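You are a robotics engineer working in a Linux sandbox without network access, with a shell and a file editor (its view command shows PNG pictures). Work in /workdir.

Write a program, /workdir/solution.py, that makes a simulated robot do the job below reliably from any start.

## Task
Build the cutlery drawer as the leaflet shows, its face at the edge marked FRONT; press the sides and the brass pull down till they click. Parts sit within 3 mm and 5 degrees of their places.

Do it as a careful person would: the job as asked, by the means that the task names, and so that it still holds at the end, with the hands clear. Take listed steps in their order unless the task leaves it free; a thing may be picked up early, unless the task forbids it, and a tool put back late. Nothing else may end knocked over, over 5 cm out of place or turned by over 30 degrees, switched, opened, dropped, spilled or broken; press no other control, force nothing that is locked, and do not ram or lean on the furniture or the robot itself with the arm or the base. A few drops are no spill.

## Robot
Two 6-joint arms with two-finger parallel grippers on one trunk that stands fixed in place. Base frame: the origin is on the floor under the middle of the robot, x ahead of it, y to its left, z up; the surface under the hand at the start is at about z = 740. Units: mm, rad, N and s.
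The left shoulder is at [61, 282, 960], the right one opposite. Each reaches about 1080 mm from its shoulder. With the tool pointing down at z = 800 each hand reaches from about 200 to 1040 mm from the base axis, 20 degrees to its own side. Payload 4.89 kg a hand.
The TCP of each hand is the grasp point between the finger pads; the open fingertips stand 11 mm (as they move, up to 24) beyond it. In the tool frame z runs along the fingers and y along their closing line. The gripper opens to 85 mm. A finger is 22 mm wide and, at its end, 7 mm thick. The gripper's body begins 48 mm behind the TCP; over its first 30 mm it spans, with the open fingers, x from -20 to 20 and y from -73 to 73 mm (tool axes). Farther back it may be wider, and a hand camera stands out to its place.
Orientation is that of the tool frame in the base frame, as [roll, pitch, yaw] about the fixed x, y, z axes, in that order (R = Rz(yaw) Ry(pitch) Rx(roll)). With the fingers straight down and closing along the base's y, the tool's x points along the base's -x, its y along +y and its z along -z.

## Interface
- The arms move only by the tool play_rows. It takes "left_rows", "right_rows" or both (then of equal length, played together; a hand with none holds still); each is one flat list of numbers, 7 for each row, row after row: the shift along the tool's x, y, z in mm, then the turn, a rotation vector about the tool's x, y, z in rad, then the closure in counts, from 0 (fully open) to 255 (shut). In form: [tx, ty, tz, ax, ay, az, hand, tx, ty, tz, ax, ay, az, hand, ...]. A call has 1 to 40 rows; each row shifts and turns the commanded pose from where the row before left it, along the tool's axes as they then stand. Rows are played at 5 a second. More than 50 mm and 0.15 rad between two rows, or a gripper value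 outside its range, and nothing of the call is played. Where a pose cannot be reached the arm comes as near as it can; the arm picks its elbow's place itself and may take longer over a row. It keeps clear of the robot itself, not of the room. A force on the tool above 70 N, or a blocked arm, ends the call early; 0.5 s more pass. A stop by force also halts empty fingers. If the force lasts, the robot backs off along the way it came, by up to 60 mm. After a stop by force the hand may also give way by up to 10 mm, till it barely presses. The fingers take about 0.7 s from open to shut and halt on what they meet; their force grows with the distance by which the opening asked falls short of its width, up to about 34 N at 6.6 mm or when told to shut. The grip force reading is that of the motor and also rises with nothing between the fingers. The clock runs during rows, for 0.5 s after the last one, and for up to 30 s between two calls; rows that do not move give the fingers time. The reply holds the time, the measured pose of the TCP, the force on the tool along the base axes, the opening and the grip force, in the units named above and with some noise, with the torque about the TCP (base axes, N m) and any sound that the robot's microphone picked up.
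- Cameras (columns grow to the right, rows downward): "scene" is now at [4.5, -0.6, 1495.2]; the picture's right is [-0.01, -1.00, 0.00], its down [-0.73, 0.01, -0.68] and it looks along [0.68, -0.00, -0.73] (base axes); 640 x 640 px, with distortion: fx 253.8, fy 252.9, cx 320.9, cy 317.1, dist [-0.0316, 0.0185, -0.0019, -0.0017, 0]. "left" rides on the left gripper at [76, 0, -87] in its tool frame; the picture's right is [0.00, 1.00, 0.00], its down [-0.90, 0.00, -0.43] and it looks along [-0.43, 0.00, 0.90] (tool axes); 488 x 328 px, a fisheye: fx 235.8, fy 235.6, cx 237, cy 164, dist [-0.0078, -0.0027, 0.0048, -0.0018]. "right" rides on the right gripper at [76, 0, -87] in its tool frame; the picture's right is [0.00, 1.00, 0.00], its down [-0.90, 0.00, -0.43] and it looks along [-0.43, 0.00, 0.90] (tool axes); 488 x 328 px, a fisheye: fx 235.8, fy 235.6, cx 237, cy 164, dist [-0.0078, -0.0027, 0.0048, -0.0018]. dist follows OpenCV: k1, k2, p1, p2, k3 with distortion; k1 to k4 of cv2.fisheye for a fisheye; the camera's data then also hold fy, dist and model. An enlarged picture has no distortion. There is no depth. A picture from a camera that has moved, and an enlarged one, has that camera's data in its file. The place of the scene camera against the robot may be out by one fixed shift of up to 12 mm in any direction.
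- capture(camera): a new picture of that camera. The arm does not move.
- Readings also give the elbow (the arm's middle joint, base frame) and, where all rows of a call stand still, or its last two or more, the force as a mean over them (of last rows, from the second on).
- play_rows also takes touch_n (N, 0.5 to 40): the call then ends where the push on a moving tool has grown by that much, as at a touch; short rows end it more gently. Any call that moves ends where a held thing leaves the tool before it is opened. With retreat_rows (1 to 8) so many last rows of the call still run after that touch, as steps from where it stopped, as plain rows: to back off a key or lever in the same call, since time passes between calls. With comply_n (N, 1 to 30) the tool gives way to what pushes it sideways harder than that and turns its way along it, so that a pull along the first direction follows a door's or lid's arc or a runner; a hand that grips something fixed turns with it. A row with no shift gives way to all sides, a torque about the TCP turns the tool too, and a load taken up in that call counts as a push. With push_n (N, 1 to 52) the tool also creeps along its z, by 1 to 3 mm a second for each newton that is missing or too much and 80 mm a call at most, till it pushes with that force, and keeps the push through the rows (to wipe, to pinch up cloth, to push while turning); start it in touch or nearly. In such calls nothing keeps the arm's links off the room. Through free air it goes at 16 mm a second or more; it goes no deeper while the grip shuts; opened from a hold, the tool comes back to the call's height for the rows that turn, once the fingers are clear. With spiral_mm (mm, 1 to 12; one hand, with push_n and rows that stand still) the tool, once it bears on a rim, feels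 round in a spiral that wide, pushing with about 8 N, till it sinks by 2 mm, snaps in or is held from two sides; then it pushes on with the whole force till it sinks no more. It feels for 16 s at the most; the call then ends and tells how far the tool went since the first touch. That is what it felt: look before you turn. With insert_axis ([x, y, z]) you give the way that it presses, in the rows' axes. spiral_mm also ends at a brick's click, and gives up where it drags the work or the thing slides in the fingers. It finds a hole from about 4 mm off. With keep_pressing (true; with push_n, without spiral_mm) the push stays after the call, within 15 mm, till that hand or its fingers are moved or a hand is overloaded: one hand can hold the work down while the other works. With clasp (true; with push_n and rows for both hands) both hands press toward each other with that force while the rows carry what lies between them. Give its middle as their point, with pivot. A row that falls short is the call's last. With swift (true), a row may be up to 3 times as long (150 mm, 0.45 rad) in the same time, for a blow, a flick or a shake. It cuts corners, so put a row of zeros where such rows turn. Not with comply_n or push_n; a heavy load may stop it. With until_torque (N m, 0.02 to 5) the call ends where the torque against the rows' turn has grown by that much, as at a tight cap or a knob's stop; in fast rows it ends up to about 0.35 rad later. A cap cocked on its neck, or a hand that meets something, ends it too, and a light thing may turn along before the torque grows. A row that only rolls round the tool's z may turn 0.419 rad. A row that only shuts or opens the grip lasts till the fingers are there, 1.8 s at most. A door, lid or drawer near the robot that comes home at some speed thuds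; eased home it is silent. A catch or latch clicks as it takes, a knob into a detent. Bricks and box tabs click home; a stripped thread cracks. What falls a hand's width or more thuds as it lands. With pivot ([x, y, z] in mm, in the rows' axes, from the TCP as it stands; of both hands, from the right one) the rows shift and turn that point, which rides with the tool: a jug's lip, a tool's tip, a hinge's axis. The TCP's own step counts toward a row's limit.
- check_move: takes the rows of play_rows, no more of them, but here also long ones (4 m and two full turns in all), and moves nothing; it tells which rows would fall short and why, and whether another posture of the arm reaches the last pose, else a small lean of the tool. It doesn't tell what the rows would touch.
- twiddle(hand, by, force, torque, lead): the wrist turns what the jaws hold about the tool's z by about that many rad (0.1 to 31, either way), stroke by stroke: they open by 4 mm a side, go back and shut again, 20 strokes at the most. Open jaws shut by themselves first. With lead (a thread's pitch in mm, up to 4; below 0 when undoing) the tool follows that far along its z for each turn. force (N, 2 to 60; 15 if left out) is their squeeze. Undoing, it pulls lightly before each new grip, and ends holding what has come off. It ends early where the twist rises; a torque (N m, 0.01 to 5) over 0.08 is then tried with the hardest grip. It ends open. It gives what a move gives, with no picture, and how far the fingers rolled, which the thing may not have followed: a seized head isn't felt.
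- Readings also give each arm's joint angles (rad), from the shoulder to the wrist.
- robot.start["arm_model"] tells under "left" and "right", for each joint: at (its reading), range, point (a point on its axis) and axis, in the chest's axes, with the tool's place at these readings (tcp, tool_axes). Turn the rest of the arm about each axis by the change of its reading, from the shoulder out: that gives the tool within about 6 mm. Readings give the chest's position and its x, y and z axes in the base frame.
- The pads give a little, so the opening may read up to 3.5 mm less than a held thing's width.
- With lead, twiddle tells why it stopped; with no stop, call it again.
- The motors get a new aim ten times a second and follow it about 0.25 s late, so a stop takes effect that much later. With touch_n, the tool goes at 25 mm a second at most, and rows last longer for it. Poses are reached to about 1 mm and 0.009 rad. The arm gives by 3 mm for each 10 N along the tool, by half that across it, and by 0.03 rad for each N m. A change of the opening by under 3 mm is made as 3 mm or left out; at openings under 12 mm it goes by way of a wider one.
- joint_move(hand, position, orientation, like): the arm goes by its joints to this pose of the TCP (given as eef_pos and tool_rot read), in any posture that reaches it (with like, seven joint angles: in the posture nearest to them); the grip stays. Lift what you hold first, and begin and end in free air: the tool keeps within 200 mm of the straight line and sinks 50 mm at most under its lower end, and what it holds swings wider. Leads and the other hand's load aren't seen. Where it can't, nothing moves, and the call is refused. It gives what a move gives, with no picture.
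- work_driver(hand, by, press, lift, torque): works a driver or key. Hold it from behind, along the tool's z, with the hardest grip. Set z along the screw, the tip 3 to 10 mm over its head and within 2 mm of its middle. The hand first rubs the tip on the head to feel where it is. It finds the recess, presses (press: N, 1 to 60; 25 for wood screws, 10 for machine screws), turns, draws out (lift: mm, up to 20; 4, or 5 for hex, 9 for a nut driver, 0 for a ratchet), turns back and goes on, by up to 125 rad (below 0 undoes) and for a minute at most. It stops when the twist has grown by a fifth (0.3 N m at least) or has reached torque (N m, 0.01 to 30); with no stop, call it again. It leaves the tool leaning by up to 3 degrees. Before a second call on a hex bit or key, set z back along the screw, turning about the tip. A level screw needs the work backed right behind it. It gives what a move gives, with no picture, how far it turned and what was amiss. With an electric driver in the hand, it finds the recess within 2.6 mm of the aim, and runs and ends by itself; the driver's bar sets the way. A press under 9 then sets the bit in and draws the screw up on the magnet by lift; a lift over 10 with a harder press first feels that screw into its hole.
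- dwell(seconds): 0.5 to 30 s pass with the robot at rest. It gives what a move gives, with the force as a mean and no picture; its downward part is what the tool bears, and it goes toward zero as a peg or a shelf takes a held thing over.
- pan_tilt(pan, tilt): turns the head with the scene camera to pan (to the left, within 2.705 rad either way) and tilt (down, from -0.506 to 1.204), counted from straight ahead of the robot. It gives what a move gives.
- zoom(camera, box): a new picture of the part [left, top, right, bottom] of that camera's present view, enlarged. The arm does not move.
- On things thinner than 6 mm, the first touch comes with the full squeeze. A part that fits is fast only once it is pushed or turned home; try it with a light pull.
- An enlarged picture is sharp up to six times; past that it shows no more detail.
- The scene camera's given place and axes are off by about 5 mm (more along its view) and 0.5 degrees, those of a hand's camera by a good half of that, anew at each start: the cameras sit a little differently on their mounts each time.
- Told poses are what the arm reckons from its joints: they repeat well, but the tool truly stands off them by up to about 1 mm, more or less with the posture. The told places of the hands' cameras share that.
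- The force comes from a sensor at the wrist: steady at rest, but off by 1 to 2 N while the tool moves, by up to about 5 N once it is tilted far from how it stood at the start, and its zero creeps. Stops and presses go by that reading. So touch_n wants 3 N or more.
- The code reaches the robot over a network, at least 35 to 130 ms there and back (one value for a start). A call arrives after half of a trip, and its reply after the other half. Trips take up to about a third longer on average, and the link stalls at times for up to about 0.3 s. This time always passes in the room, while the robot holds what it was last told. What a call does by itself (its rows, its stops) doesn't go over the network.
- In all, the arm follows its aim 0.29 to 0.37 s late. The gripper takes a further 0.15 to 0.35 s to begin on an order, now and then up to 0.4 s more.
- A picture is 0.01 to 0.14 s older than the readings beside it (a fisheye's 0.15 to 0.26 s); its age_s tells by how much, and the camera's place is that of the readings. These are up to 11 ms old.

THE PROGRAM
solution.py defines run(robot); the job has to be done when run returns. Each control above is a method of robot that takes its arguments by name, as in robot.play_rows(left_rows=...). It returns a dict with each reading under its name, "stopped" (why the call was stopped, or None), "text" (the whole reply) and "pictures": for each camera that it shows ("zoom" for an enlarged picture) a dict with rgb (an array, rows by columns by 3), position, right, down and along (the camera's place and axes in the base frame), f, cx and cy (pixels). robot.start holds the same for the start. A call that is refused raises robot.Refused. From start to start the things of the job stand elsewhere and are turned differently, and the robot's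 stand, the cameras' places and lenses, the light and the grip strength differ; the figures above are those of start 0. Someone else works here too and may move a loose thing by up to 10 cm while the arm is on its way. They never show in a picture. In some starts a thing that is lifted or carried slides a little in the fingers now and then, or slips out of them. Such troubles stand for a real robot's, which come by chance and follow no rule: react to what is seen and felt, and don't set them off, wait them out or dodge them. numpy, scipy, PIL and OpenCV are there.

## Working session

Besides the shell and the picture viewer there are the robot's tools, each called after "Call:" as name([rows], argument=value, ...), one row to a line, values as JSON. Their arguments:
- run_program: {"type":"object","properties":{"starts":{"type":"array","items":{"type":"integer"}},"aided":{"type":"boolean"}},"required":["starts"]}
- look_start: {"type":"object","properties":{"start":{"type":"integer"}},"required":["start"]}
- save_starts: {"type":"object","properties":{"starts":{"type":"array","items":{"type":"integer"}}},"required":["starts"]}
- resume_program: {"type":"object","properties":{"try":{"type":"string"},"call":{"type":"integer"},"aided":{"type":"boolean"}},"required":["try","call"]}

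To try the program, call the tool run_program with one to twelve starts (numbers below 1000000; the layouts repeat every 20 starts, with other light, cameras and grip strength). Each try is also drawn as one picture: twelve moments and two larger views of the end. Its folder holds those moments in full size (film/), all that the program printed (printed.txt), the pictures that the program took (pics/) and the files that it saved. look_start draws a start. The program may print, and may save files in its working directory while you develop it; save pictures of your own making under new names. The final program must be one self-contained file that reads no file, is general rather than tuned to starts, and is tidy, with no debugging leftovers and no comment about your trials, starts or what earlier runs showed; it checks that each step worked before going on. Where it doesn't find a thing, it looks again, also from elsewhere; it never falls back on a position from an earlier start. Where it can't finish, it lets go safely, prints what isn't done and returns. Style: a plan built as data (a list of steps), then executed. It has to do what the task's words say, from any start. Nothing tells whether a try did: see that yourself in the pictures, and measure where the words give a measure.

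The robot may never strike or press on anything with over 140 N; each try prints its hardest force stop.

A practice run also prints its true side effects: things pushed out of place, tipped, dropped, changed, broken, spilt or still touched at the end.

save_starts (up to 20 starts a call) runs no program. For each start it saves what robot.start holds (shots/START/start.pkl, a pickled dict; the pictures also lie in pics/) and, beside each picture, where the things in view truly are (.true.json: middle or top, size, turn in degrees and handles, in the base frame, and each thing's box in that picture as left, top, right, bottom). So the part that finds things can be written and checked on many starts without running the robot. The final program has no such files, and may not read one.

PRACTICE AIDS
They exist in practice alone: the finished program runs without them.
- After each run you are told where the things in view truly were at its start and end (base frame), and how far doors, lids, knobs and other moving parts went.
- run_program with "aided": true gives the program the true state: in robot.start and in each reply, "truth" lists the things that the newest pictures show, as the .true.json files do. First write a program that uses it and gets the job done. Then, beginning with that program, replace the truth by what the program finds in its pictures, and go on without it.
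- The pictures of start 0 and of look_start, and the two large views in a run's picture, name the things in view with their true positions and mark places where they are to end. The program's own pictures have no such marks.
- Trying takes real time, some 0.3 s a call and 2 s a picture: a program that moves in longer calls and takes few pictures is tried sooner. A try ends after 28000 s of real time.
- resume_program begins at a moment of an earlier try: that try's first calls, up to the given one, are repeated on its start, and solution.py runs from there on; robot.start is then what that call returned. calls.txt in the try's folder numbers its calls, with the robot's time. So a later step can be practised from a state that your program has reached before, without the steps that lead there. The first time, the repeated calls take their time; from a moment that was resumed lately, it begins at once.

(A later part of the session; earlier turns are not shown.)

```bash
cd /workdir && cat src/75_cell.py src/85_skills.py
```

```text
# ---------------------------------------------------------------------------------------------
# The robot in its surroundings
# ---------------------------------------------------------------------------------------------

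HAND_MOUNT = (1.8, 1.8, 4.5, 0.004, 0.004, 0.004)
SCENE_MOUNT = (10.0, 10.0, 12.0, 0.01, 0.01, 0.01)
HAND_DRIFT = (0.4, 0.5, 0.7, 0.002, 0.002, 0.0015)
SCENE_DRIFT = (1.5, 1.5, 2.0, 0.0005, 0.0005, 0.002)
REST_PLACE = np.array([420.0, 680.0, 1030.0])


def surroundings(place, radius):
    return place + radius * np.array([X, -X, Y, -Y])


class Cell:
    """The arms, the cameras and what is known of the table."""

    def __init__(self, robot, names):
        self.link, self.world = Link(robot), World(names)
        self.arms = [Arm(self.link, side) for side in HANDS]
        self.mounts = {side: Estimate(np.eye(4), HAND_MOUNT) for side in HANDS}
        self.mounts["scene"] = Estimate(np.eye(4), SCENE_MOUNT)
        self.overview = self.picture(robot.start["pictures"]["scene"], "scene")

    @property
    def clicked(self):
        """Whether a part that isn't counted as built in yet has clicked home."""
        return self.link.latched > sum(bool(part.shape.catches) for part in self.world.built)

    def other(self, arm):
        return self.arms[1 - self.arms.index(arm)]

    def picture(self, data, camera):
        arms = joined(arm.boxes(JOINT_CAPS) for arm in self.arms)
        return Picture(data, self.mounts[camera], arms)

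    def capture(self, arm):
        reply = self.link.call("capture", camera=arm.side)
        return self.picture(reply["pictures"][arm.side], arm.side)

    def zoom(self, camera, view, points):
        """An enlarged picture of the part of the camera's view that shows the points."""
        pixels = view.project(points)
        low, high = pixels.min(0), pixels.max(0)
        size = np.clip((high - low).max() + 6, view.size.max() / 7, view.size.min())
        corner = np.clip((low + high - size) / 2, 0, view.size - size)
        box = [int(value) for value in (*corner, *(corner + size))]
        reply = self.link.call("zoom", camera=camera, box=box)
        return self.picture(reply["pictures"]["zoom"], camera)

    def from_afar(self, place, radius):
        """The scene camera's picture of what lies within the radius of a place."""
        return self.zoom("scene", self.overview, surroundings(place, radius))

    def close_ups(self, arm, part, from_afar=()):
        """The hand's picture of the part, enlarged too if that is small.  Where the scene camera's
        picture of some parts is added, both cameras get mounts that may be fitted to agree."""
        pictures = [self.capture(arm)]
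        corners = part.shape.hull.at(part.pose).grown(12).corners()[0]
        if np.ptp(pictures[0].project(corners), axis=0).max() < 220:
            pictures.append(self.zoom(arm.side, pictures[0], corners))
        if from_afar:
            mount = Estimate(self.mounts[arm.side].pose, HAND_DRIFT)
            for picture in pictures:
                picture.mount = mount
            corners = joined(each.boxes() for each in from_afar).grown(15).corners()
            pictures.append(self.zoom("scene", self.overview, corners.reshape(-1, 3)))
            pictures[-1].mount = Estimate(self.mounts["scene"].pose, SCENE_DRIFT)
        return pictures

    def route(self, arm, goal):
        obstacles = self.world.obstacles(without=[arm.load]) + self.other(arm).boxes()
        return plan_route(arm, goal, obstacles)

    def travel(self, arm, goal):
        """Move the arm, with its load, clear of all that is known."""
        route = self.route(arm, goal)
        if route is None:
            raise Setback(f"the {arm.side} hand has no clear way")
        arm.move(*route)

    def rest(self, arm):
        """Take the arm out of the way."""
        pose = look_down(REST_PLACE * (1, arm.sign, 1))
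        if np.linalg.norm(arm.pose[:3, 3] - pose[:3, 3]) > 20:
            self.travel(arm, pose)

    def engage(self, arm):
        """Leave the table to this arm."""
        self.rest(self.other(arm))

    def view(self, arm, target, distance, turn=0.0):
        """A picture of the target by the arm's camera, or None if the arm can't get there."""
        pose = viewpoint(arm, target, distance, turn, self.world.obstacles(without=[arm.load]))
        if pose is None or self.other(arm).load:
            return None
        self.engage(arm)
        route = self.route(arm, pose)
        if route is None:
            return None
        arm.move(*route)
        if not arm.load:
            arm.set_opening(FULL_OPENING)
        return self.capture(arm)

    def nearest(self, place):
        """The arms, first the one that is at work or else nearer to the place."""
        return sorted(self.arms, key=lambda arm: (not arm.load, np.linalg.norm(arm.base - place)))


# ---------------------------------------------------------------------------------------------
# What the hands do
# ---------------------------------------------------------------------------------------------

HELD = (1.5, 0.7, 4.0, 0.0005, 0.05, 0.0005)
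SLIDES = [[shift(z=sink) @ spin(Y, tilt)
           for sink in (0, -6) for tilt in (0, -0.07, 0.07, -0.18, 0.18)],
          [shift(along) for along in (0, -2.5, 2.5)]]
STILL_HELD = (0.4, 0.05, 0.6, 0.0005, 0.002, 0.0005)
SEATED = (1.5, 1.5, 4.0, 0.03, 0.03, 0.01)
MISFITS = [[shift(z=rise) for rise in (0, 5, 11)] + [shift(y=off) for off in (-9, -4, 4, 9)]]
NUDGES = ((0, 0), (0, 0), (0, 1.5), (0, -1.5), (2, 0), (-2, 0))
SHAKES = ((0, 0, -1), (1.2, 0, -1.5), (0, 1.2, -1.5), (-1.2, 0, -2), (0, -1.2, -2), (0, 0, -3),
          (0, 0, -4.5))
SHOWING_ROOM = ((0, 0), (40, 0), (0, 40), (40, 80), (100, 80), (170, 80))
LOOK_DISTANCE = 110.0
GIVE = 0.26
FIRM, GENTLE = 50.0, 12.0


def stand_off(cell, tool, opening):
    """The tool's pose, backed off till the fingers, open or shut, are clear of everything."""
    obstacles, fingers = cell.world.obstacles(), gripper_boxes(opening) + gripper_boxes(0)
    poses = [tool @ shift(z=-back) for back in np.arange(15.0, 120.0, 3.0)]
    return next((pose for pose in poses if fingers.at(pose).gap(obstacles) > 6), poses[-1])


def close_on(arm, part, grasp):
    """Slide the open fingers over the part and shut them on it."""
    start = arm.aim
    met = arm.touch(part.pose @ grasp.tool, 8)
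    if not met:
        arm.set_opening(0)
    if met or abs(arm.opening - grasp.width) > 3.5:
        arm.set_opening(grasp.opening)
        arm.move(start, step=15.0)
        raise Setback(f"the {arm.side} hand got no hold of the {part.name}")
    error = difference(arm.pose, part.pose @ grasp.tool) * (1, 0, 1, 0, 1, 0)
    arm.load, arm.grasp = part, grasp
    arm.hold = inverse(grasp.tool @ make_pose(error[:3], error[3:]))


def take(cell, arm, part, grasp):
    """Look at the part from some way off and from close by, then take hold of it."""
    arm.set_opening(grasp.opening)
    cell.travel(arm, within_reach(arm, part.pose @ grasp.tool @ shift(z=-LOOK_DISTANCE)))
    pictures = cell.close_ups(arm, part)
    confirm(cell.world, part, pictures)
    cell.travel(arm, stand_off(cell, part.pose @ grasp.tool, grasp.opening))
    confirm(cell.world, part, cell.close_ups(arm, part), earlier=pictures)
    arm.move(stand_off(cell, part.pose @ grasp.tool, grasp.opening))
    close_on(arm, part, grasp)


def let_go(cell, arm):
    """Open the fingers and draw them off the part."""
    arm.load = None
    arm.set_opening(arm.grasp.opening)
    arm.move(stand_off(cell, arm.aim, arm.grasp.opening), step=15.0)


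def lift(cell, arm):
    """Raise the load straight up till it is free."""
    part, start = arm.load, arm.aim
    height = free_height(part.boxes(), cell.world.obstacles(without=[part]), 6.0) + 10
    if arm.touch(raised(start, height), 15):
        arm.touch(start, 15)
        let_go(cell, arm)
        raise Setback(f"the {part.name} is stuck")


def pick(cell, transfer, part):
    """Pick the part up, unless the arm holds it already."""
    if transfer.arm.load is not part:
        cell.engage(transfer.arm)
        take(cell, transfer.arm, part, transfer.grasp)
        lift(cell, transfer.arm)


def show_load(cell, arm):
    """If the scene camera sees a thin load edge on, turn it; returns whether it was turned."""
    place, obstacles = arm.load.pose[:3, 3], cell.world.obstacles(without=[arm.load])
    sight = unit(cell.overview.eye - place)
    if arm.grasp.width > 20 or abs(arm.aim[:3, 1] @ sight) > 0.4:
        return False
    for (inward, rise), turn in itertools.product(SHOWING_ROOM, (0.5, -0.5, 0.8, -0.8, 1.2, -1.2)):
        nearer = place + inward * toward_base(arm, place) + rise * Z
        pose = shift(*nearer) @ spin(Z, turn) @ shift(*-place) @ arm.aim
        posture = arm.posture(pose)
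        if (abs(pose[:3, 1] @ sight) > 0.5 and clearance(arm.moving().at(pose), obstacles) > 12
                and posture.easy and abs(posture.turn - arm.posture(arm.aim).turn) < 2):
            cell.travel(arm, pose)
            return True
    return False


def measure_load(cell, arm, with_drawer=False, anew=True):
    """Measure how the load sits between the pads, along which it may have slid."""
    world, part, tool = cell.world, arm.load, arm.pose
    pictures = cell.close_ups(arm, part, [part, *world.built] if with_drawer else [part])
    drawer = measure_drawer(world, pictures, [pictures[-1].mount]) if with_drawer else []
    pivot = tool @ shift(z=6) @ spin(Y, np.arctan2(tool[2, 0], tool[2, 2]))
    spread, rounds = (HELD, SLIDES) if anew else (STILL_HELD, [[np.eye(4)]])
    measure_part(world, part, pictures, pivot, spread, rounds, drawer)
    arm.hold = inverse(tool) @ part.pose


def set_down(cell, arm, goal):
    """Carry the load to a place on the table and leave it there."""
    part = arm.load
    cell.travel(arm, raised(goal, TRAVEL_MARGIN + 5) @ inverse(arm.hold))
    show_load(cell, arm)
    measure_load(cell, arm)
    cell.travel(arm, raised(goal, 8) @ inverse(arm.hold))
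    arm.touch(raised(goal, -6) @ inverse(arm.hold), 4)
    part.pose = goal
    let_go(cell, arm)


def hand_over(cell, part, giver, meeting, taker):
    """Pass the part from one hand to the other."""
    pick(cell, giver, part)
    cell.travel(giver.arm, meeting @ inverse(giver.arm.hold))
    measure_load(cell, giver.arm)
    expected = part.pose
    try:
        take(cell, taker.arm, part, taker.grasp)
    finally:
        part.pose = expected if part.pose is None else part.pose
        giver.arm.hold = inverse(giver.arm.pose) @ part.pose
    let_go(cell, giver.arm)
    cell.travel(giver.arm, giver.arm.aim @ shift(z=-50))
    cell.rest(giver.arm)


def line_up(cell, arm, tool_at, height):
    """Bring the load to this height over its seat, and correct its place by sight."""
    world, part = cell.world, arm.load
    cell.travel(arm, tool_at(height + 20))
    edge_on = show_load(cell, arm)
    measure_load(cell, arm, with_drawer=True)
    if edge_on:
        cell.travel(arm, tool_at(height + 20))
    for _ in range(4):
        arm.move(tool_at(height))
        expected = inverse(world.bottom.pose) @ part.pose
        measure_load(cell, arm, with_drawer=True, anew=not edge_on)
        if apart(part.shape, inverse(world.bottom.pose) @ part.pose, expected) < 1.5:
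            break
    arm.move(tool_at(height))


def pass_rim(arm, tool_at, rim):
    """Ease the load past a rim, shaking it a little; returns whether it hangs free again."""
    arm.play([arm.aim] * 3)
    free = arm.force[2]
    log('   reach', (difference(arm.pose, arm.aim) * K6).round(1))
    if arm.touch(tool_at(rim + 1.5), 8):
        return False
    poses = [tool_at(rim + z, x, y) for x, y, z in SHAKES for _ in range(2)]
    stopped = arm.play(poses + poses[-1:] * 2, touch_n=20)
    log('   rim', rim, 'force', arm.force - (0, 0, free), arm.link.readings[arm.side + "_moment"], stopped)
    return not stopped and arm.force[2] - free < 1.4


def insert(cell, arm, step, seat):
    """Hold the load over its seat, line it up by sight and lower it in.  If it catches on a rim,
    try again, later also a little aside."""
    world, part, top = cell.world, arm.load, step.rims[0]

    def tool_at(height, x=0.0, y=0.0):
        over = shift(x, y - step.lead * np.clip(height / top, 0, 1), height)
        return world.bottom.pose @ over @ seat @ shift(*nudge) @ inverse(arm.hold)

    cell.engage(arm)
    for nudge in NUDGES:
        line_up(cell, arm, tool_at, top + 5)
        if all(pass_rim(arm, tool_at, rim) for rim in step.rims):
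            arm.touch(tool_at(-3), 20 if part.shape.catches else 10)
        short = (inverse(world.bottom.pose) @ part.pose)[2, 3] - seat[2, 3]
        log('   short %.1f' % short, nudge)
        if cell.clicked or short < min(top / 2, 6.5):
            return let_go(cell, arm)
        arm.move(raised(arm.aim, top + 20 - short), step=14.0)
    world.drawer_doubted = True
    raise Setback(f"the {part.name} doesn't go in")


def fingertip_on(cell, places):
    """Set shut fingertips on the first of the places; returns their arm and its force reading
    from before the touch."""
    plan = plan_fingertip(cell.arms, places, cell.world.obstacles())
    if plan is None:
        raise Setback("no hand reaches the place to press on")
    arm, pose = plan
    cell.engage(arm)
    arm.set_opening(0)
    if arm.opening > 3.5:
        arm.set_opening(arm.opening + 18)
        raise Setback(f"something is still between the fingers of the {arm.side} hand")
    cell.travel(arm, raised(pose, 15))
    free = arm.force
    if not arm.touch(raised(pose, -12), 5):
        arm.move(raised(pose, 15))
        raise Setback("there was nothing to press on")
    return arm, free


def press(cell, part, place, force):
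    """Press on a place on the part's top, harder and harder up to the force or till it clicks.
    The push is aimed into the bottom, so as not to lever the drawer.  Returns the tool's pose."""
    bottom, point = cell.world.bottom.pose, carry(part.pose, (*place, part.shape.half[2]))
    foot = carry(bottom, np.clip(carry(inverse(bottom), point), -123, 123) * (1, 1, 0))
    arm, free = fingertip_on(cell, [point])
    start, latched = arm.aim, cell.link.latched
    for _ in range(12):
        push = arm.force - free
        wanted = min(push[2] + 20, force + 7) * unit(point - foot)
        log('   pressing', arm.pose[:3, 3] - start[:3, 3], arm.aim[:3, 3] - start[:3, 3], push, 'wanted', wanted)
        if (push[2] > force or cell.link.latched != latched
                or arm.play([shift(*(GIVE * (push - wanted))) @ arm.aim] * 3)):
            break
    pressed = arm.pose
    log('   pressed', arm.pose[:3, 3] - start[:3, 3], arm.force - free, 'excess %.1f' % gripper_boxes(0).at(pressed).gap(part.boxes()))
    arm.move(start, raised(start, 15), step=15.0)
    return pressed


def click_home(cell, parts):
    """Press on those of the parts that have catches till all hold; returns whether they do."""
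    parts = [part for part in parts if part.shape.catches]
    for part, place in ((part, place) for part in parts for place in part.shape.catches):
        if cell.link.latched < len(parts):
            press(cell, part, place, FIRM)
    return cell.link.latched >= len(parts)


def drag(cell, part, place, way, force):
    """Draw a part over the table with the fingertips, which press on a place on its top."""
    arm, _ = fingertip_on(cell, [place, place + way])
    poses = arm.way(arm.aim, shift(*way) @ arm.aim, max(5.0, np.linalg.norm(way) / 36))
    arm.play([arm.aim] * 3 + poses, push_n=force)
    part.pose = shift(*way) @ part.pose
    arm.move(raised(arm.aim, 30), step=15.0)


def inspect(cell, part, seat):
    """Look at a part in its seat; returns its shift and turn from there."""
    world, place = cell.world, part.pose[:3, 3]
    arm = min(cell.arms, key=lambda arm: np.linalg.norm(arm.aim[:3, 3] - place))
    if np.linalg.norm(arm.aim[:3, 3] - place) < 150:
        cell.travel(arm, within_reach(arm, arm.aim @ shift(z=-60)))
    else:
        cell.view(arm, place, 220)
    pictures = cell.close_ups(arm, part, [part, *world.built])
    drawer = measure_drawer(world, pictures, [pictures[-1].mount])
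    part.pose = world.bottom.pose @ seat
    score = measure_part(world, part, pictures, part.pose, SEATED, MISFITS, drawer)
    if score < 0.35 and not cell.clicked:
        part.lose()
        raise Setback(f"the {part.name} isn't in its seat")
    log('   off', (difference(part.pose, world.bottom.pose @ seat) * K6).round(1))
    return difference(part.pose, world.bottom.pose @ seat)


def get_clear(cell):
    """Raise the hands that are low."""
    world = cell.world
    for arm in cell.arms:
        arm.aim = arm.pose
        boxes = arm.moving().at(arm.aim)
        if boxes.lowest() < TABLE + 110:
            height = free_height(boxes, world.obstacles(without=[arm.load]), 8.0)
            arm.touch(raised(arm.aim, height + (0 if arm.load else 15)), 15)
        if not arm.load and arm.aim[2, 3] < TABLE + 140:
            cell.travel(arm, within_reach(arm, raised(arm.aim, TABLE + 150 - arm.aim[2, 3])))
```

```bash
cd /workdir && cat src/90_plan.py src/95_run.py
```

```text
# ---------------------------------------------------------------------------------------------
# The leaflet's steps
# ---------------------------------------------------------------------------------------------

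@dataclass(eq=False)
class Step:
    """A part and its seat.  The rims are the heights over the seat at which the part enters
    holes or grooves.  It starts down in front of its seat by the lead, to keep it off its
    neighbours."""
    part: str
    seat: np.ndarray
    rims: tuple
    lead: float = 0.0


ACROSS = np.pi / 2
ASSEMBLY = [
    Step("left side", seat("left side", -123, 0, yaw=ACROSS), (9,)),
    Step("right side", seat("right side", 123, 0, yaw=ACROSS), (9,)),
    Step("inner front", seat("inner front", 0, -123), (68,)),
    Step("back", seat("back", 0, 123), (68,)),
    Step("cross divider", seat("cross divider", 0, 58), (68,)),
    *(Step("long divider", seat("long divider", x, -32.5, yaw=ACROSS), (68, 45))
      for x in LONG_SLOTS),
    *(Step("short divider", seat("short divider", x, 90.5, yaw=ACROSS), (68, 45))
      for x in SHORT_SLOTS),
    Step("face", seat("face", 0, -145.2, foot=3), (77, 20), lead=2.5),
    Step("pull", seat("pull", 0, -153.4, foot=82), (16,)),
    Step("till", seat("till", 0, 88, foot=57), (23,), lead=1.5),
]


# ---------------------------------------------------------------------------------------------
# Carrying out the plan
# ---------------------------------------------------------------------------------------------

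ATTEMPTS = 12
TOLERANCE = 2.0


def park(cell, part, onward=None, site=None):
    """Set the part down clear of the drawer and of its way to a new site; returns whether there
    was a way to."""
    bottom = cell.world.bottom
    site = bottom.pose if site is None else site
    keep_clear = (swept(bottom.shape.boxes, bottom.pose, site).grown(-30)
                  + finished_drawer(ASSEMBLY).at(site))
    transfer = plan_parking(cell.arms, cell.world, part, keep_clear, onward)
    if transfer:
        pick(cell, transfer, part)
        set_down(cell, transfer.arm, transfer.goal)
    return transfer is not None


def pass_on(cell, part, goal):
    """Get the part from one hand into the other; returns whether there was a way to."""
    handover = plan_handover(cell.arms, cell.world, part, goal)
    if handover:
        hand_over(cell, part, *handover)
    return handover is not None


def draw_out(cell, part):
    """Draw the part to where it is easier to take; returns whether there was a way to."""
    way = None if holder(cell.arms, part) else plan_drag(cell.arms, cell.world, part)
    if way is not None:
        drag(cell, part, top_of(part), way, 8)
        part.lose()
        get_clear(cell)
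        find(cell, part)
    return way is not None


def prepare(cell):
    """Clear a site that the arms reach well, bring the bottom there and read its print."""
    world, bottom = cell.world, cell.world.bottom
    if world.drawer_doubted:
        look_at_drawer(cell)
    find_lost(cell)
    site = plan_site(cell.arms, world, ASSEMBLY)
    log('site', site[:2, 3] - bottom.pose[:2, 3])
    hindrances = in_the_way(world, site, ASSEMBLY) + [arm.load for arm in cell.arms if arm.load]
    for part in reversed(dict.fromkeys(hindrances)):
        if not park(cell, part, site=site):
            draw_out(cell, part)
            raise Setback(f"the {part.name} is in the way")
    way = site[:3, 3] - bottom.pose[:3, 3]
    if np.linalg.norm(way) > 10:
        drag(cell, bottom, top_of(bottom) + 60 * unit(way), way, 20)
    pictures = look_at_drawer(cell)
    if not turn_to_front(world, pictures):
        raise Setback("the word FRONT isn't to be seen")
    if apart(bottom.shape, bottom.pose, site) > 35:
        raise Setback("the bottom isn't at its site")


def fetch(cell, part, step):
    """Get the part into a hand that can seat it; returns the transfer that is left to do."""
    world = cell.world
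    for _ in range(4):
        goal = world.bottom.pose @ step.seat
        transfer = plan_transfer(cell.arms, world, part, goal)
        if transfer:
            pick(cell, transfer, part)
            return transfer
        if not (park(cell, part, onward=goal) or pass_on(cell, part, goal)
                or draw_out(cell, part) or park(cell, part)):
            break
    if not holder(cell.arms, part):
        for doubted in [other for other in world.loose if other.boxes().gap(part.boxes()) < 25]:
            doubted.lose()
    raise Setback(f"no hand can take the {part.name} to its seat")


def secure(cell, part, step):
    """Press the part home and make sure that it is; returns whether it is."""
    world = cell.world
    seat = inverse(world.bottom.pose) @ nearest_alike(
        part.shape, world.bottom.pose @ step.seat, part.pose)
    fast = click_home(cell, [part, *world.built])
    off = inspect(cell, part, seat)
    if part.shape.catches:
        return fast
    if np.hypot(*off[:2]) > TOLERANCE or np.abs(off[3:]).max() > 0.06:
        return False
    if abs(off[2]) < TOLERANCE:
        return True
    part.pose = upright(part.shape, part.pose)
    fingers = gripper_boxes(0).at(press(cell, part, (0, 0), GENTLE))
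    return fingers.gap(part.shape.boxes.at(world.bottom.pose @ seat)) < TOLERANCE


def nearly_seated(cell, part, step):
    goal = cell.world.bottom.pose @ step.seat
    off = np.abs(difference(nearest_alike(part.shape, part.pose, goal), goal))
    return not holder(cell.arms, part) and np.all(off < (4, 4, 12, 0.1, 0.1, 0.05))


def build_in(cell, step):
    """Take a part to its seat, unless it is there, and see it home."""
    world, part = cell.world, cell.world.next_part(step.part)
    if world.drawer_doubted:
        look_at_drawer(cell)
    if cell.clicked:
        part.pose = world.bottom.pose @ step.seat
    if not holder(cell.arms, part):
        find_lost(cell)
    if part.pose is None:
        find(cell, part)
    if not (nearly_seated(cell, part, step) and secure(cell, part, step)):
        transfer = fetch(cell, part, step)
        log('transfer', transfer.arm.side, transfer.cost)
        insert(cell, transfer.arm, step, inverse(world.bottom.pose) @ transfer.goal)
        if not secure(cell, part, step):
            raise Setback(f"the {part.name} doesn't go home")
    part.seat = step.seat
    world.set_drawer(world.bottom.pose)


def check_catches(cell):
    if not click_home(cell, cell.world.built):
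        raise Setback("not all catches were heard to click")


def finish(cell):
    """Set down what is still held, and take the hands away."""
    for arm in cell.arms:
        if arm.load and not park(cell, arm.load):
            raise Setback(f"there is no place to leave the {arm.load.name}")
    get_clear(cell)
    for arm in cell.arms:
        cell.rest(arm)


def start_afresh(cell, step=None):
    """Set down what is held, take the hands away, and doubt the drawer and the step's part."""
    cell.world.drawer_doubted = True
    part = step and cell.world.next_part(step.part)
    finish(cell)
    if part and part.pose is not None:
        part.lose()


def persist(cell, action, *arguments):
    """Carry out an action, and after a setback try it again; afresh, if that setback has come
    before.  Returns the last setback if all attempts fail, else None."""
    troubles = []
    for _ in range(ATTEMPTS):
        try:
            if troubles:
                get_clear(cell)
                if troubles.count(troubles[-1]) % 2 == 0:
                    start_afresh(cell, *arguments)
            action(cell, *arguments)
            return None
        except Setback as setback:
            log('SETBACK', setback)
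            troubles.append(str(setback))
    return troubles[-1]


PLAN = [("finding the parts", survey), ("laying out the bottom", prepare),
        *((f"building in the {step.part}", build_in, step) for step in ASSEMBLY),
        ("making sure of the catches", check_catches)]


def run(robot):
    cell = Cell(robot, [step.part for step in ASSEMBLY])
    for index, (_, action, *arguments) in enumerate(PLAN):
        trouble = persist(cell, action, *arguments)
        if trouble:
            print(f"Given up: {trouble}. Not done: {', '.join(name for name, *_ in PLAN[index:])}.")
            break
    trouble = persist(cell, finish)
    if trouble:
        print(f"The hands aren't clear: {trouble}.")
```

```bash
cd /workdir && cat src/80_survey.py
```

```text
# ---------------------------------------------------------------------------------------------
# Finding things
# ---------------------------------------------------------------------------------------------

SURE, LIKELY, DOUBTFUL = 0.72, 0.6, 0.48
FLOATING = (12.0, 12.0, 12.0, 0.01, 0.01, 0.06)
CLOSE = (4.0, 4.0, 2.0, 0.03, 0.03, 0.04)
STANDING = (6.0, 6.0, 0.05, 0.002, 0.002, 0.06)
SLIDING = (5.0, 5.0, 0.3, 0.001, 0.001, 0.03)
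POSTURE_ERROR = (0.7, 0.7, 0.6, 0.0005, 0.0005, 0.001)
SEARCH_ORDER = ("inner front", "back", "face", "till", "right side", "left side", "cross divider",
                "long divider", "short divider", "pull")


def usual_rests(name):
    """How the part stands on the table or in a rack."""
    half = SHAPES[name].half
    return [shift(z=TABLE + floor + half[2]) for floor in (0, RACK_FLOOR)[:1 + (half[1] < 10)]]


def odd_rests(name, floors):
    """How the thing may lie or lean, rolled about its length, at these heights above the table."""
    shape = SHAPES[name]
    rolls = np.arange(4 if len(shape.symmetries) > 2 else 8) * np.pi / 4
    return [shift(z=TABLE + floor - shape.boxes.at(spin(X, roll)).lowest()) @ spin(X, roll)
            for roll in rolls for floor in floors]


def rivals(world, part):
    """The names of the parts, not yet found, that this one may be taken for."""
    return [other.name for other in world.parts
            if other.pose is None and other.name == LOOKALIKES.get(part.name)]


def search(world, part, pictures, rests, spread, region):
    """The best finding of the part in a region of the table, or None."""
    known = world.solids(without=[part]).grown(1.5)
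    poses = candidates(pictures, part.shape, rests, spread, known, region, 6)
    return identify(part.name, poses, pictures, spread, known, rivals(world, part))


def search_upright(world, part, pictures, region):
    return search(world, part, pictures, usual_rests(part.name), RESTING, region)


def search_fallen(world, part, pictures, region, floors=(4,)):
    return search(world, part, pictures, odd_rests(part.name, floors), LEANING, region)


def accept(part, finding, least):
    if finding and finding.score >= least:
        part.pose = upright(part.shape, settled(part.shape, finding.pose))
    return part.pose is not None


def tiles(cell):
    """Enlarged pictures of the whole table."""
    (front, right), (_, left) = cell.world.table
    return [cell.from_afar(np.array([front + 270, y, TABLE]), 280)
            for y in np.linspace(right + 190, left - 190, 5)]


def sweep(cell):
    """Pictures from the hands, of one piece of the table after the other."""
    for x, y in ((780, 350), (780, -350), (1000, -380), (1000, 380), (560, 400), (560, 0),
                 (560, -400), (950, 0), (850, -600), (850, 600)):
        place = np.array([x, y, TABLE])
        picture = cell.view(cell.nearest(place)[0], place, 330)
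        if picture:
            yield picture


def ink(picture, pose, known):
    """The shares of print and of hidden spots on the strip where the word FRONT would be."""
    points = carry(pose, np.mgrid[-70:70:1.0, -105:-65:1.0, 6:7].transpose(1, 2, 3, 0)[:, :, 0])
    pixels = picture.project(points)
    hidden = (known + picture.arms.grown(4)).hide(picture.eye, points.reshape(-1, 3))
    seen = picture.shows(pixels) & ~hidden.reshape(points.shape[:2])
    light = picture.sample(picture.smooth.mean(2), pixels)
    ground = cv2.morphologyEx(light, cv2.MORPH_CLOSE, np.ones((11, 11), np.uint8))
    return np.mean(seen & (light < 0.87 * ground)), np.mean(~seen)


def turn_to_front(world, pictures):
    """Turn the bottom's frame so that the printed edge is its front; returns whether the print
    itself was seen."""
    known = world.solids(without=[world.bottom]).grown(5)
    poses = [world.bottom.pose, world.bottom.pose @ HALF_TURN["z"]]
    shares = np.array([np.mean([ink(picture, pose, known) for picture in pictures], 0)
                       for pose in poses])
    world.bottom.pose = poses[np.argmax(shares @ (1, 0.01))]
    return shares[:, 0].max() > 0.015


def lying(pose):
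    """The bottom's pose, laid flat on the table."""
    return shift(*pose[:2, 3], TABLE + SHAPES["bottom"].half[2]) @ spin(Z, heading(pose))


def fit_hand_mounts(pictures, pose):
    """Fit the bottom, from this pose on, and the mounts of the hands' cameras to the pictures."""
    shape, estimate = SHAPES["bottom"], Estimate(pose, (15, 15, 0.3, 0.001, 0.001, 0.05))
    mounts = list(dict.fromkeys(picture.mount for picture in pictures))
    for mount in mounts:
        mount.adjust(-mount.change)
    sightings = [Sighting(picture, shape, estimate, Boxes()) for picture in pictures]
    fit(sightings, [estimate], (30, 15, 8))
    fit(sightings, [estimate, *mounts], (8, 4, 2))
    for sighting in sightings:
        sighting.estimate = Estimate(estimate.pose, POSTURE_ERROR)
    fit(sightings, [*(sighting.estimate for sighting in sightings), *mounts], (4, 2, 1))
    return judge(pictures, shape, estimate.pose, Boxes())


def calibrate(cell, far_pictures):
    """Find the bottom, and on it how the cameras sit on their mounts.  Returns the pictures."""
    world, bottom, scene = cell.world, cell.world.bottom, cell.mounts["scene"]
    seen = search(world, bottom, far_pictures, usual_rests("bottom"), FLOATING, world.table)
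    if not seen or seen.score < 0.3:
        raise Setback("the drawer's bottom isn't to be seen")
    bottom.pose = lying(seen.pose)
    views = [cell.view(arm, bottom.pose[:3, 3], distance, arm.sign * turn) for arm in cell.arms
             for distance, turn in ((330, -0.3), (280, -1.4), (250, 0.9))]
    pictures = [picture for picture in views if picture]
    crosswise = bottom.pose, bottom.pose @ spin(Z, np.pi / 2)
    finding = fit_hand_mounts(
        pictures, max(crosswise, key=lambda pose: fit_hand_mounts(pictures, pose).evidence))
    if finding.score < 0.3:
        raise Setback("the hands' cameras don't show the drawer's bottom where it seemed to be")
    bottom.pose = finding.pose
    scene.adjust(np.r_[(bottom.pose - seen.pose)[:3, 3] @ cell.overview.told[:3, :3], 0, 0, 0])
    fit([Sighting(picture, bottom.shape, Estimate(bottom.pose, RESTING), Boxes())
         for picture in far_pictures], [scene], (8, 4, 2, 1))
    return pictures


def find_leaflet(world, picture):
    """The leaflet leans away from the robot; find where its white foot meets the table."""
    half = world.leaflet.shape.half
    rest = shift(z=TABLE + 6) @ spin(X, -0.62) @ shift(z=half[2])
    rim = np.array([(x, 0, -1) for x in np.linspace(-1, 1, 12)]
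                   + [(x, 0, z) for x in (-1, 1) for z in np.linspace(-0.9, -0.5, 4)])
    turns = np.array([spin(Z, yaw - np.pi / 2) @ rest for yaw in np.linspace(-0.3, 0.3, 13)])
    (front, right), (rear, left) = world.table
    places = np.mgrid[front + 200:rear:10, right + 250:left - 250:15, 0:1].reshape(3, -1).T
    rates = np.zeros((len(turns), len(places)))
    for (colour, margin), (row, turn) in itertools.product((("white", -8), ("table", 12)),
                                                           enumerate(turns)):
        pixels = picture.project(places[:, None] + carry(turn, rim * (half + margin)))
        rates[row] += picture.sample(np.uint8(picture.colours[colour]), pixels).mean(1)
    row, column = np.unravel_index(rates.argmax(), rates.shape)
    pose = shift(*places[column]) @ turns[row]
    finding = refine([picture], world.leaflet.shape, pose, RESTING, Boxes(), (12, 6))
    world.leaflet.pose = finding.pose


def sunk(world, part, pictures, above):
    """The finding of the part somewhere straight under a pose, or None."""
    known = world.solids(without=[part])
    poses = (raised(squared(above), -drop) for drop in range(0, 200, 5))
    poses = itertools.takewhile(
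        lambda pose: clearance(part.shape.boxes.at(pose), known.grown(-3)) > -3, poses)
    poses = sorted(poses, key=lambda pose: -judge(pictures, part.shape, pose, known).score)
    return identify(part.name, poses[:3], pictures, LEANING, known, rivals(world, part))


def search_around(world, part, pictures, near):
    """The best finding of a part that stands, or has fallen, near a pose; or None."""
    region, drawer = world.around(near[:3, 3], 260), world.drawer().boxes.at(world.bottom.pose)
    by_drawer = len(world.built) > 1 and part.shape.hull.at(near).gap(drawer, 150) < 150
    floors = (4, 22, 57, 80) if by_drawer else (4, 22)
    findings = [sunk(world, part, pictures, near), search_upright(world, part, pictures, region),
                search_fallen(world, part, pictures, region, floors)]
    log('   found', [f and (round(f.score, 2), round(f.merit)) for f in findings])
    return likeliest(findings)


def look_for(cell, part, near):
    """Look for a part near a pose, from more and more sides and each time at the best finding
    so far; returns whether it was found."""
    place, pictures = np.r_[near[:2, 3], TABLE + 20], []
    for choice, turn, least in ((0, 0.0, SURE), (0, 1.3, LIKELY), (1, 0.0, LIKELY),
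                                (0, -1.3, DOUBTFUL)):
        arm = cell.nearest(place)[choice]
        picture = cell.view(arm, place, 300, turn)
        if picture:
            close_by = surroundings(place, part.shape.half[0] + 90)
            pictures += [picture, cell.zoom(arm.side, picture, close_by),
                         cell.from_afar(place, 260)]
            finding = search_around(cell.world, part, pictures, near)
            if finding and finding.score > 0.4:
                in_view = np.linalg.norm(finding.pose[:3, 3] - place) < 100
                if accept(part, finding, least if in_view else SURE):
                    return True
                place = finding.pose[:3, 3]
    return False


def find_parts(cell, pictures):
    """Find the missing parts, the plainest first.  What is unsure is looked at from close by."""
    world, more = cell.world, sweep(cell)

    def missing():
        return [part for name in SEARCH_ORDER for part in world.parts
                if part.name == name and part.pose is None]

    for count in (2, 4, 4):
        pictures = pictures + list(itertools.islice(more, count if missing() else 0))
        for part in missing():
            accept(part, search_upright(world, part, pictures, world.table), SURE)
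        for part in missing():
            finding = search_upright(world, part, pictures, world.table)
            if not accept(part, finding, SURE):
                finding = likeliest([finding, search_fallen(world, part, pictures, world.table)])
                if finding and not accept(part, finding, SURE) and finding.score > 0.4:
                    look_for(cell, part, finding.pose)


def rack_goes_on(slot, pictures, known):
    """Whether the pictures show the long edges of a rack at this slot."""
    along = slot.axes[0][:, 0]
    points = slot.centres[0] + RACK_HEIGHT / 2 * Z + np.outer(np.linspace(-50, 50, 12), along)
    edges = Edges(points, np.tile(along, (12, 1)), np.tile(20 * Z, (12, 2, 1)), np.zeros(12, bool))
    clarities = [picture.match(seen, 10)[2] for picture in pictures
                 for seen in [picture.visible(edges, known)] if len(seen.points)]
    return len(clarities) > 0 and np.concatenate(clarities).mean() > 0.6


def map_racks(world, pictures):
    """Note the racks under the parts, with their empty slots."""
    known = world.solids().grown(12)
    for slot in (rack_slot(part.shape, part.pose) for part in world.loose):
        if not len(slot) or slot.gap(world.bottom.boxes()) < -5:
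            continue
        world.racks += slot
        for step in (-20 * slot.axes[0][:, 1], 20 * slot.axes[0][:, 1]):
            beyond = (slot.at(shift(*(count * step))) for count in range(1, 6))
            world.racks += joined(itertools.takewhile(
                lambda empty: rack_goes_on(empty, pictures, known), beyond))


def map_table(world, pictures):
    """Note how far the table's top reaches."""
    xs, ys = np.arange(300.0, 1400.0, 10.0), np.arange(-950.0, 951.0, 10.0)
    spots = np.stack(np.meshgrid(xs, ys, [TABLE], indexing="ij"), -1)[:, :, 0]
    bare = np.zeros(spots.shape[:2], np.uint8)
    for picture in pictures:
        pixels = picture.project(spots)
        bare |= picture.shows(pixels) & picture.sample(np.uint8(picture.colours["table"]), pixels)
    bare = cv2.morphologyEx(bare, cv2.MORPH_OPEN, np.ones((4, 4), np.uint8))
    labels = cv2.connectedComponents(bare)[1]
    top = (labels > 0) & (np.bincount(labels.ravel())[labels] > 400)
    rows, columns = xs[top.sum(1) > 15], ys[top.sum(0) > 12]
    if min(len(rows), len(columns)) < 40:
        raise Setback("the table isn't to be seen")
    world.table = np.array([[rows[0] + 22, columns[0]], [rows[-1], columns[-1]]])


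def survey(cell):
    """Find everything on the table."""
    world = cell.world
    for arm in cell.arms:
        cell.rest(arm)
    whole = cell.from_afar(np.array([750.0, 0.0, TABLE]), 760)
    map_table(world, [whole])
    far_pictures = tiles(cell)
    near_pictures = calibrate(cell, far_pictures)
    map_table(world, [whole])
    find_leaflet(world, whole)
    find_parts(cell, far_pictures + near_pictures[::3])
    turn_to_front(world, near_pictures)
    map_racks(world, far_pictures)


def find(cell, part):
    """Find a part that isn't where it was: first near there, then anywhere."""
    if part.last_pose is None or not look_for(cell, part, part.last_pose):
        for arm in cell.arms:
            cell.rest(arm)
        find_parts(cell, tiles(cell))
    if part.pose is None:
        raise Setback(f"the {part.name} isn't to be seen")


def find_lost(cell):
    for part in cell.world.parts:
        if part.pose is None and part.last_pose is not None:
            find(cell, part)


def confirm(world, part, pictures, earlier=()):
    """Measure a loose part from close by, and make sure that it is what and where it was."""
    twins = [other for other in world.loose if other.name == LOOKALIKES.get(part.name)]
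    known, before = world.solids(without=[part]).grown(1.5), part.pose
    names = [twin.name for twin in twins]
    starts = (before, CLOSE), (settled(part.shape, squared(before)), STANDING)
    finding, square = (identify(part.name, [pose], [*earlier, *pictures], spread, known, names)
                       for pose, spread in starts)
    if square and (not finding or square.score > finding.score - 0.05):
        finding = square
    log('   scores', finding and (round(finding.score, 2), round(judge(pictures, part.shape, finding.pose, known).score, 2)))
    if not finding or judge(pictures, part.shape, finding.pose, known).score < 0.42:
        for unsure in [part] + ([] if finding else twins):
            unsure.lose()
        raise Setback(f"the {part.name} isn't where it was")
    part.pose = nearest_alike(part.shape, settled(part.shape, finding.pose), before)
    if apart(part.shape, part.pose, before) > 12:
        raise Setback(f"the {part.name} stands otherwise than it seemed")


def measure_drawer(world, pictures, mounts=()):
    """Fit the drawer, as far as it is built, and the given mounts to the pictures; search them
    if the drawer has moved.  Returns its sightings."""
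    shape, before = world.drawer(), lying(world.bottom.pose)
    known = world.solids(without=world.built).grown(3)
    finding = refine(pictures, shape, before, SLIDING, known, (5.0, 2.5, 1.2, 0.8), mounts)
    if finding.score < SURE:
        poses = candidates(pictures, shape, usual_rests("bottom"), RESTING, known,
                           world.around(before[:3, 3], 330), 4)
        poses = [lying(nearest_alike(shape, pose, before)) for pose in poses]
        poses += [before @ shift(*way) for way in 12 * np.array([X, -X, Y, -Y])]
        finding = max([finding] + [refine(pictures, shape, pose, SLIDING, known) for pose in poses],
                      key=lambda found: found.score)
    log('   drawer %.2f' % finding.score)
    close_by = judge(pictures[:1], shape, finding.pose, known)
    world.drawer_doubted = max(finding.score, close_by.score) < 0.4
    if world.drawer_doubted:
        raise Setback("the drawer isn't where it was")
    world.set_drawer(lying(finding.pose))
    estimate = Estimate(world.bottom.pose, SLIDING)
    return [Sighting(picture, shape, estimate, known) for picture in pictures]


def look_at_drawer(cell):
    """Measure the drawer from above, or from afar if no hand gets there; returns the pictures."""
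    place = cell.world.bottom.pose[:3, 3]
    views = (cell.view(arm, place, 290) for arm in cell.nearest(place))
    pictures = [next(filter(None, views), None) or cell.from_afar(place, 300)]
    measure_drawer(cell.world, pictures)
    return pictures


def measure_part(world, part, pictures, pivot, spread, rounds, drawer):
    """Fit the part, in each round from the best of several changes about the pivot, and then
    together with the drawer's sightings and the cameras' mounts.  Returns how well the pictures
    bear it out."""
    known, best = world.solids(without=[part]).grown(0.5), part.pose
    for changes in rounds:
        fits = []
        for change in changes:
            estimate = Estimate(pivot @ change @ inverse(pivot) @ best, spread, pivot)
            sightings = [Sighting(picture, part.shape, estimate, known) for picture in pictures]
            fit(sightings, [estimate])
            score = judge(pictures, part.shape, estimate.pose, known).score
            fits.append((score - apart(part.shape, estimate.pose, part.pose) / 800, sightings))
        rating, sightings = max(fits, key=lambda fitted: fitted[0])
        best = sightings[0].estimate.pose
    unknowns = [estimate for sighting in sightings + drawer
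                for estimate in (sighting.estimate, sighting.picture.mount)]
    fit(sightings + drawer, list(dict.fromkeys(unknowns)), (1.5, 0.8))
    part.pose = sightings[0].estimate.pose
    if drawer:
        world.set_drawer(level(drawer[0].estimate.pose))
    return rating
```

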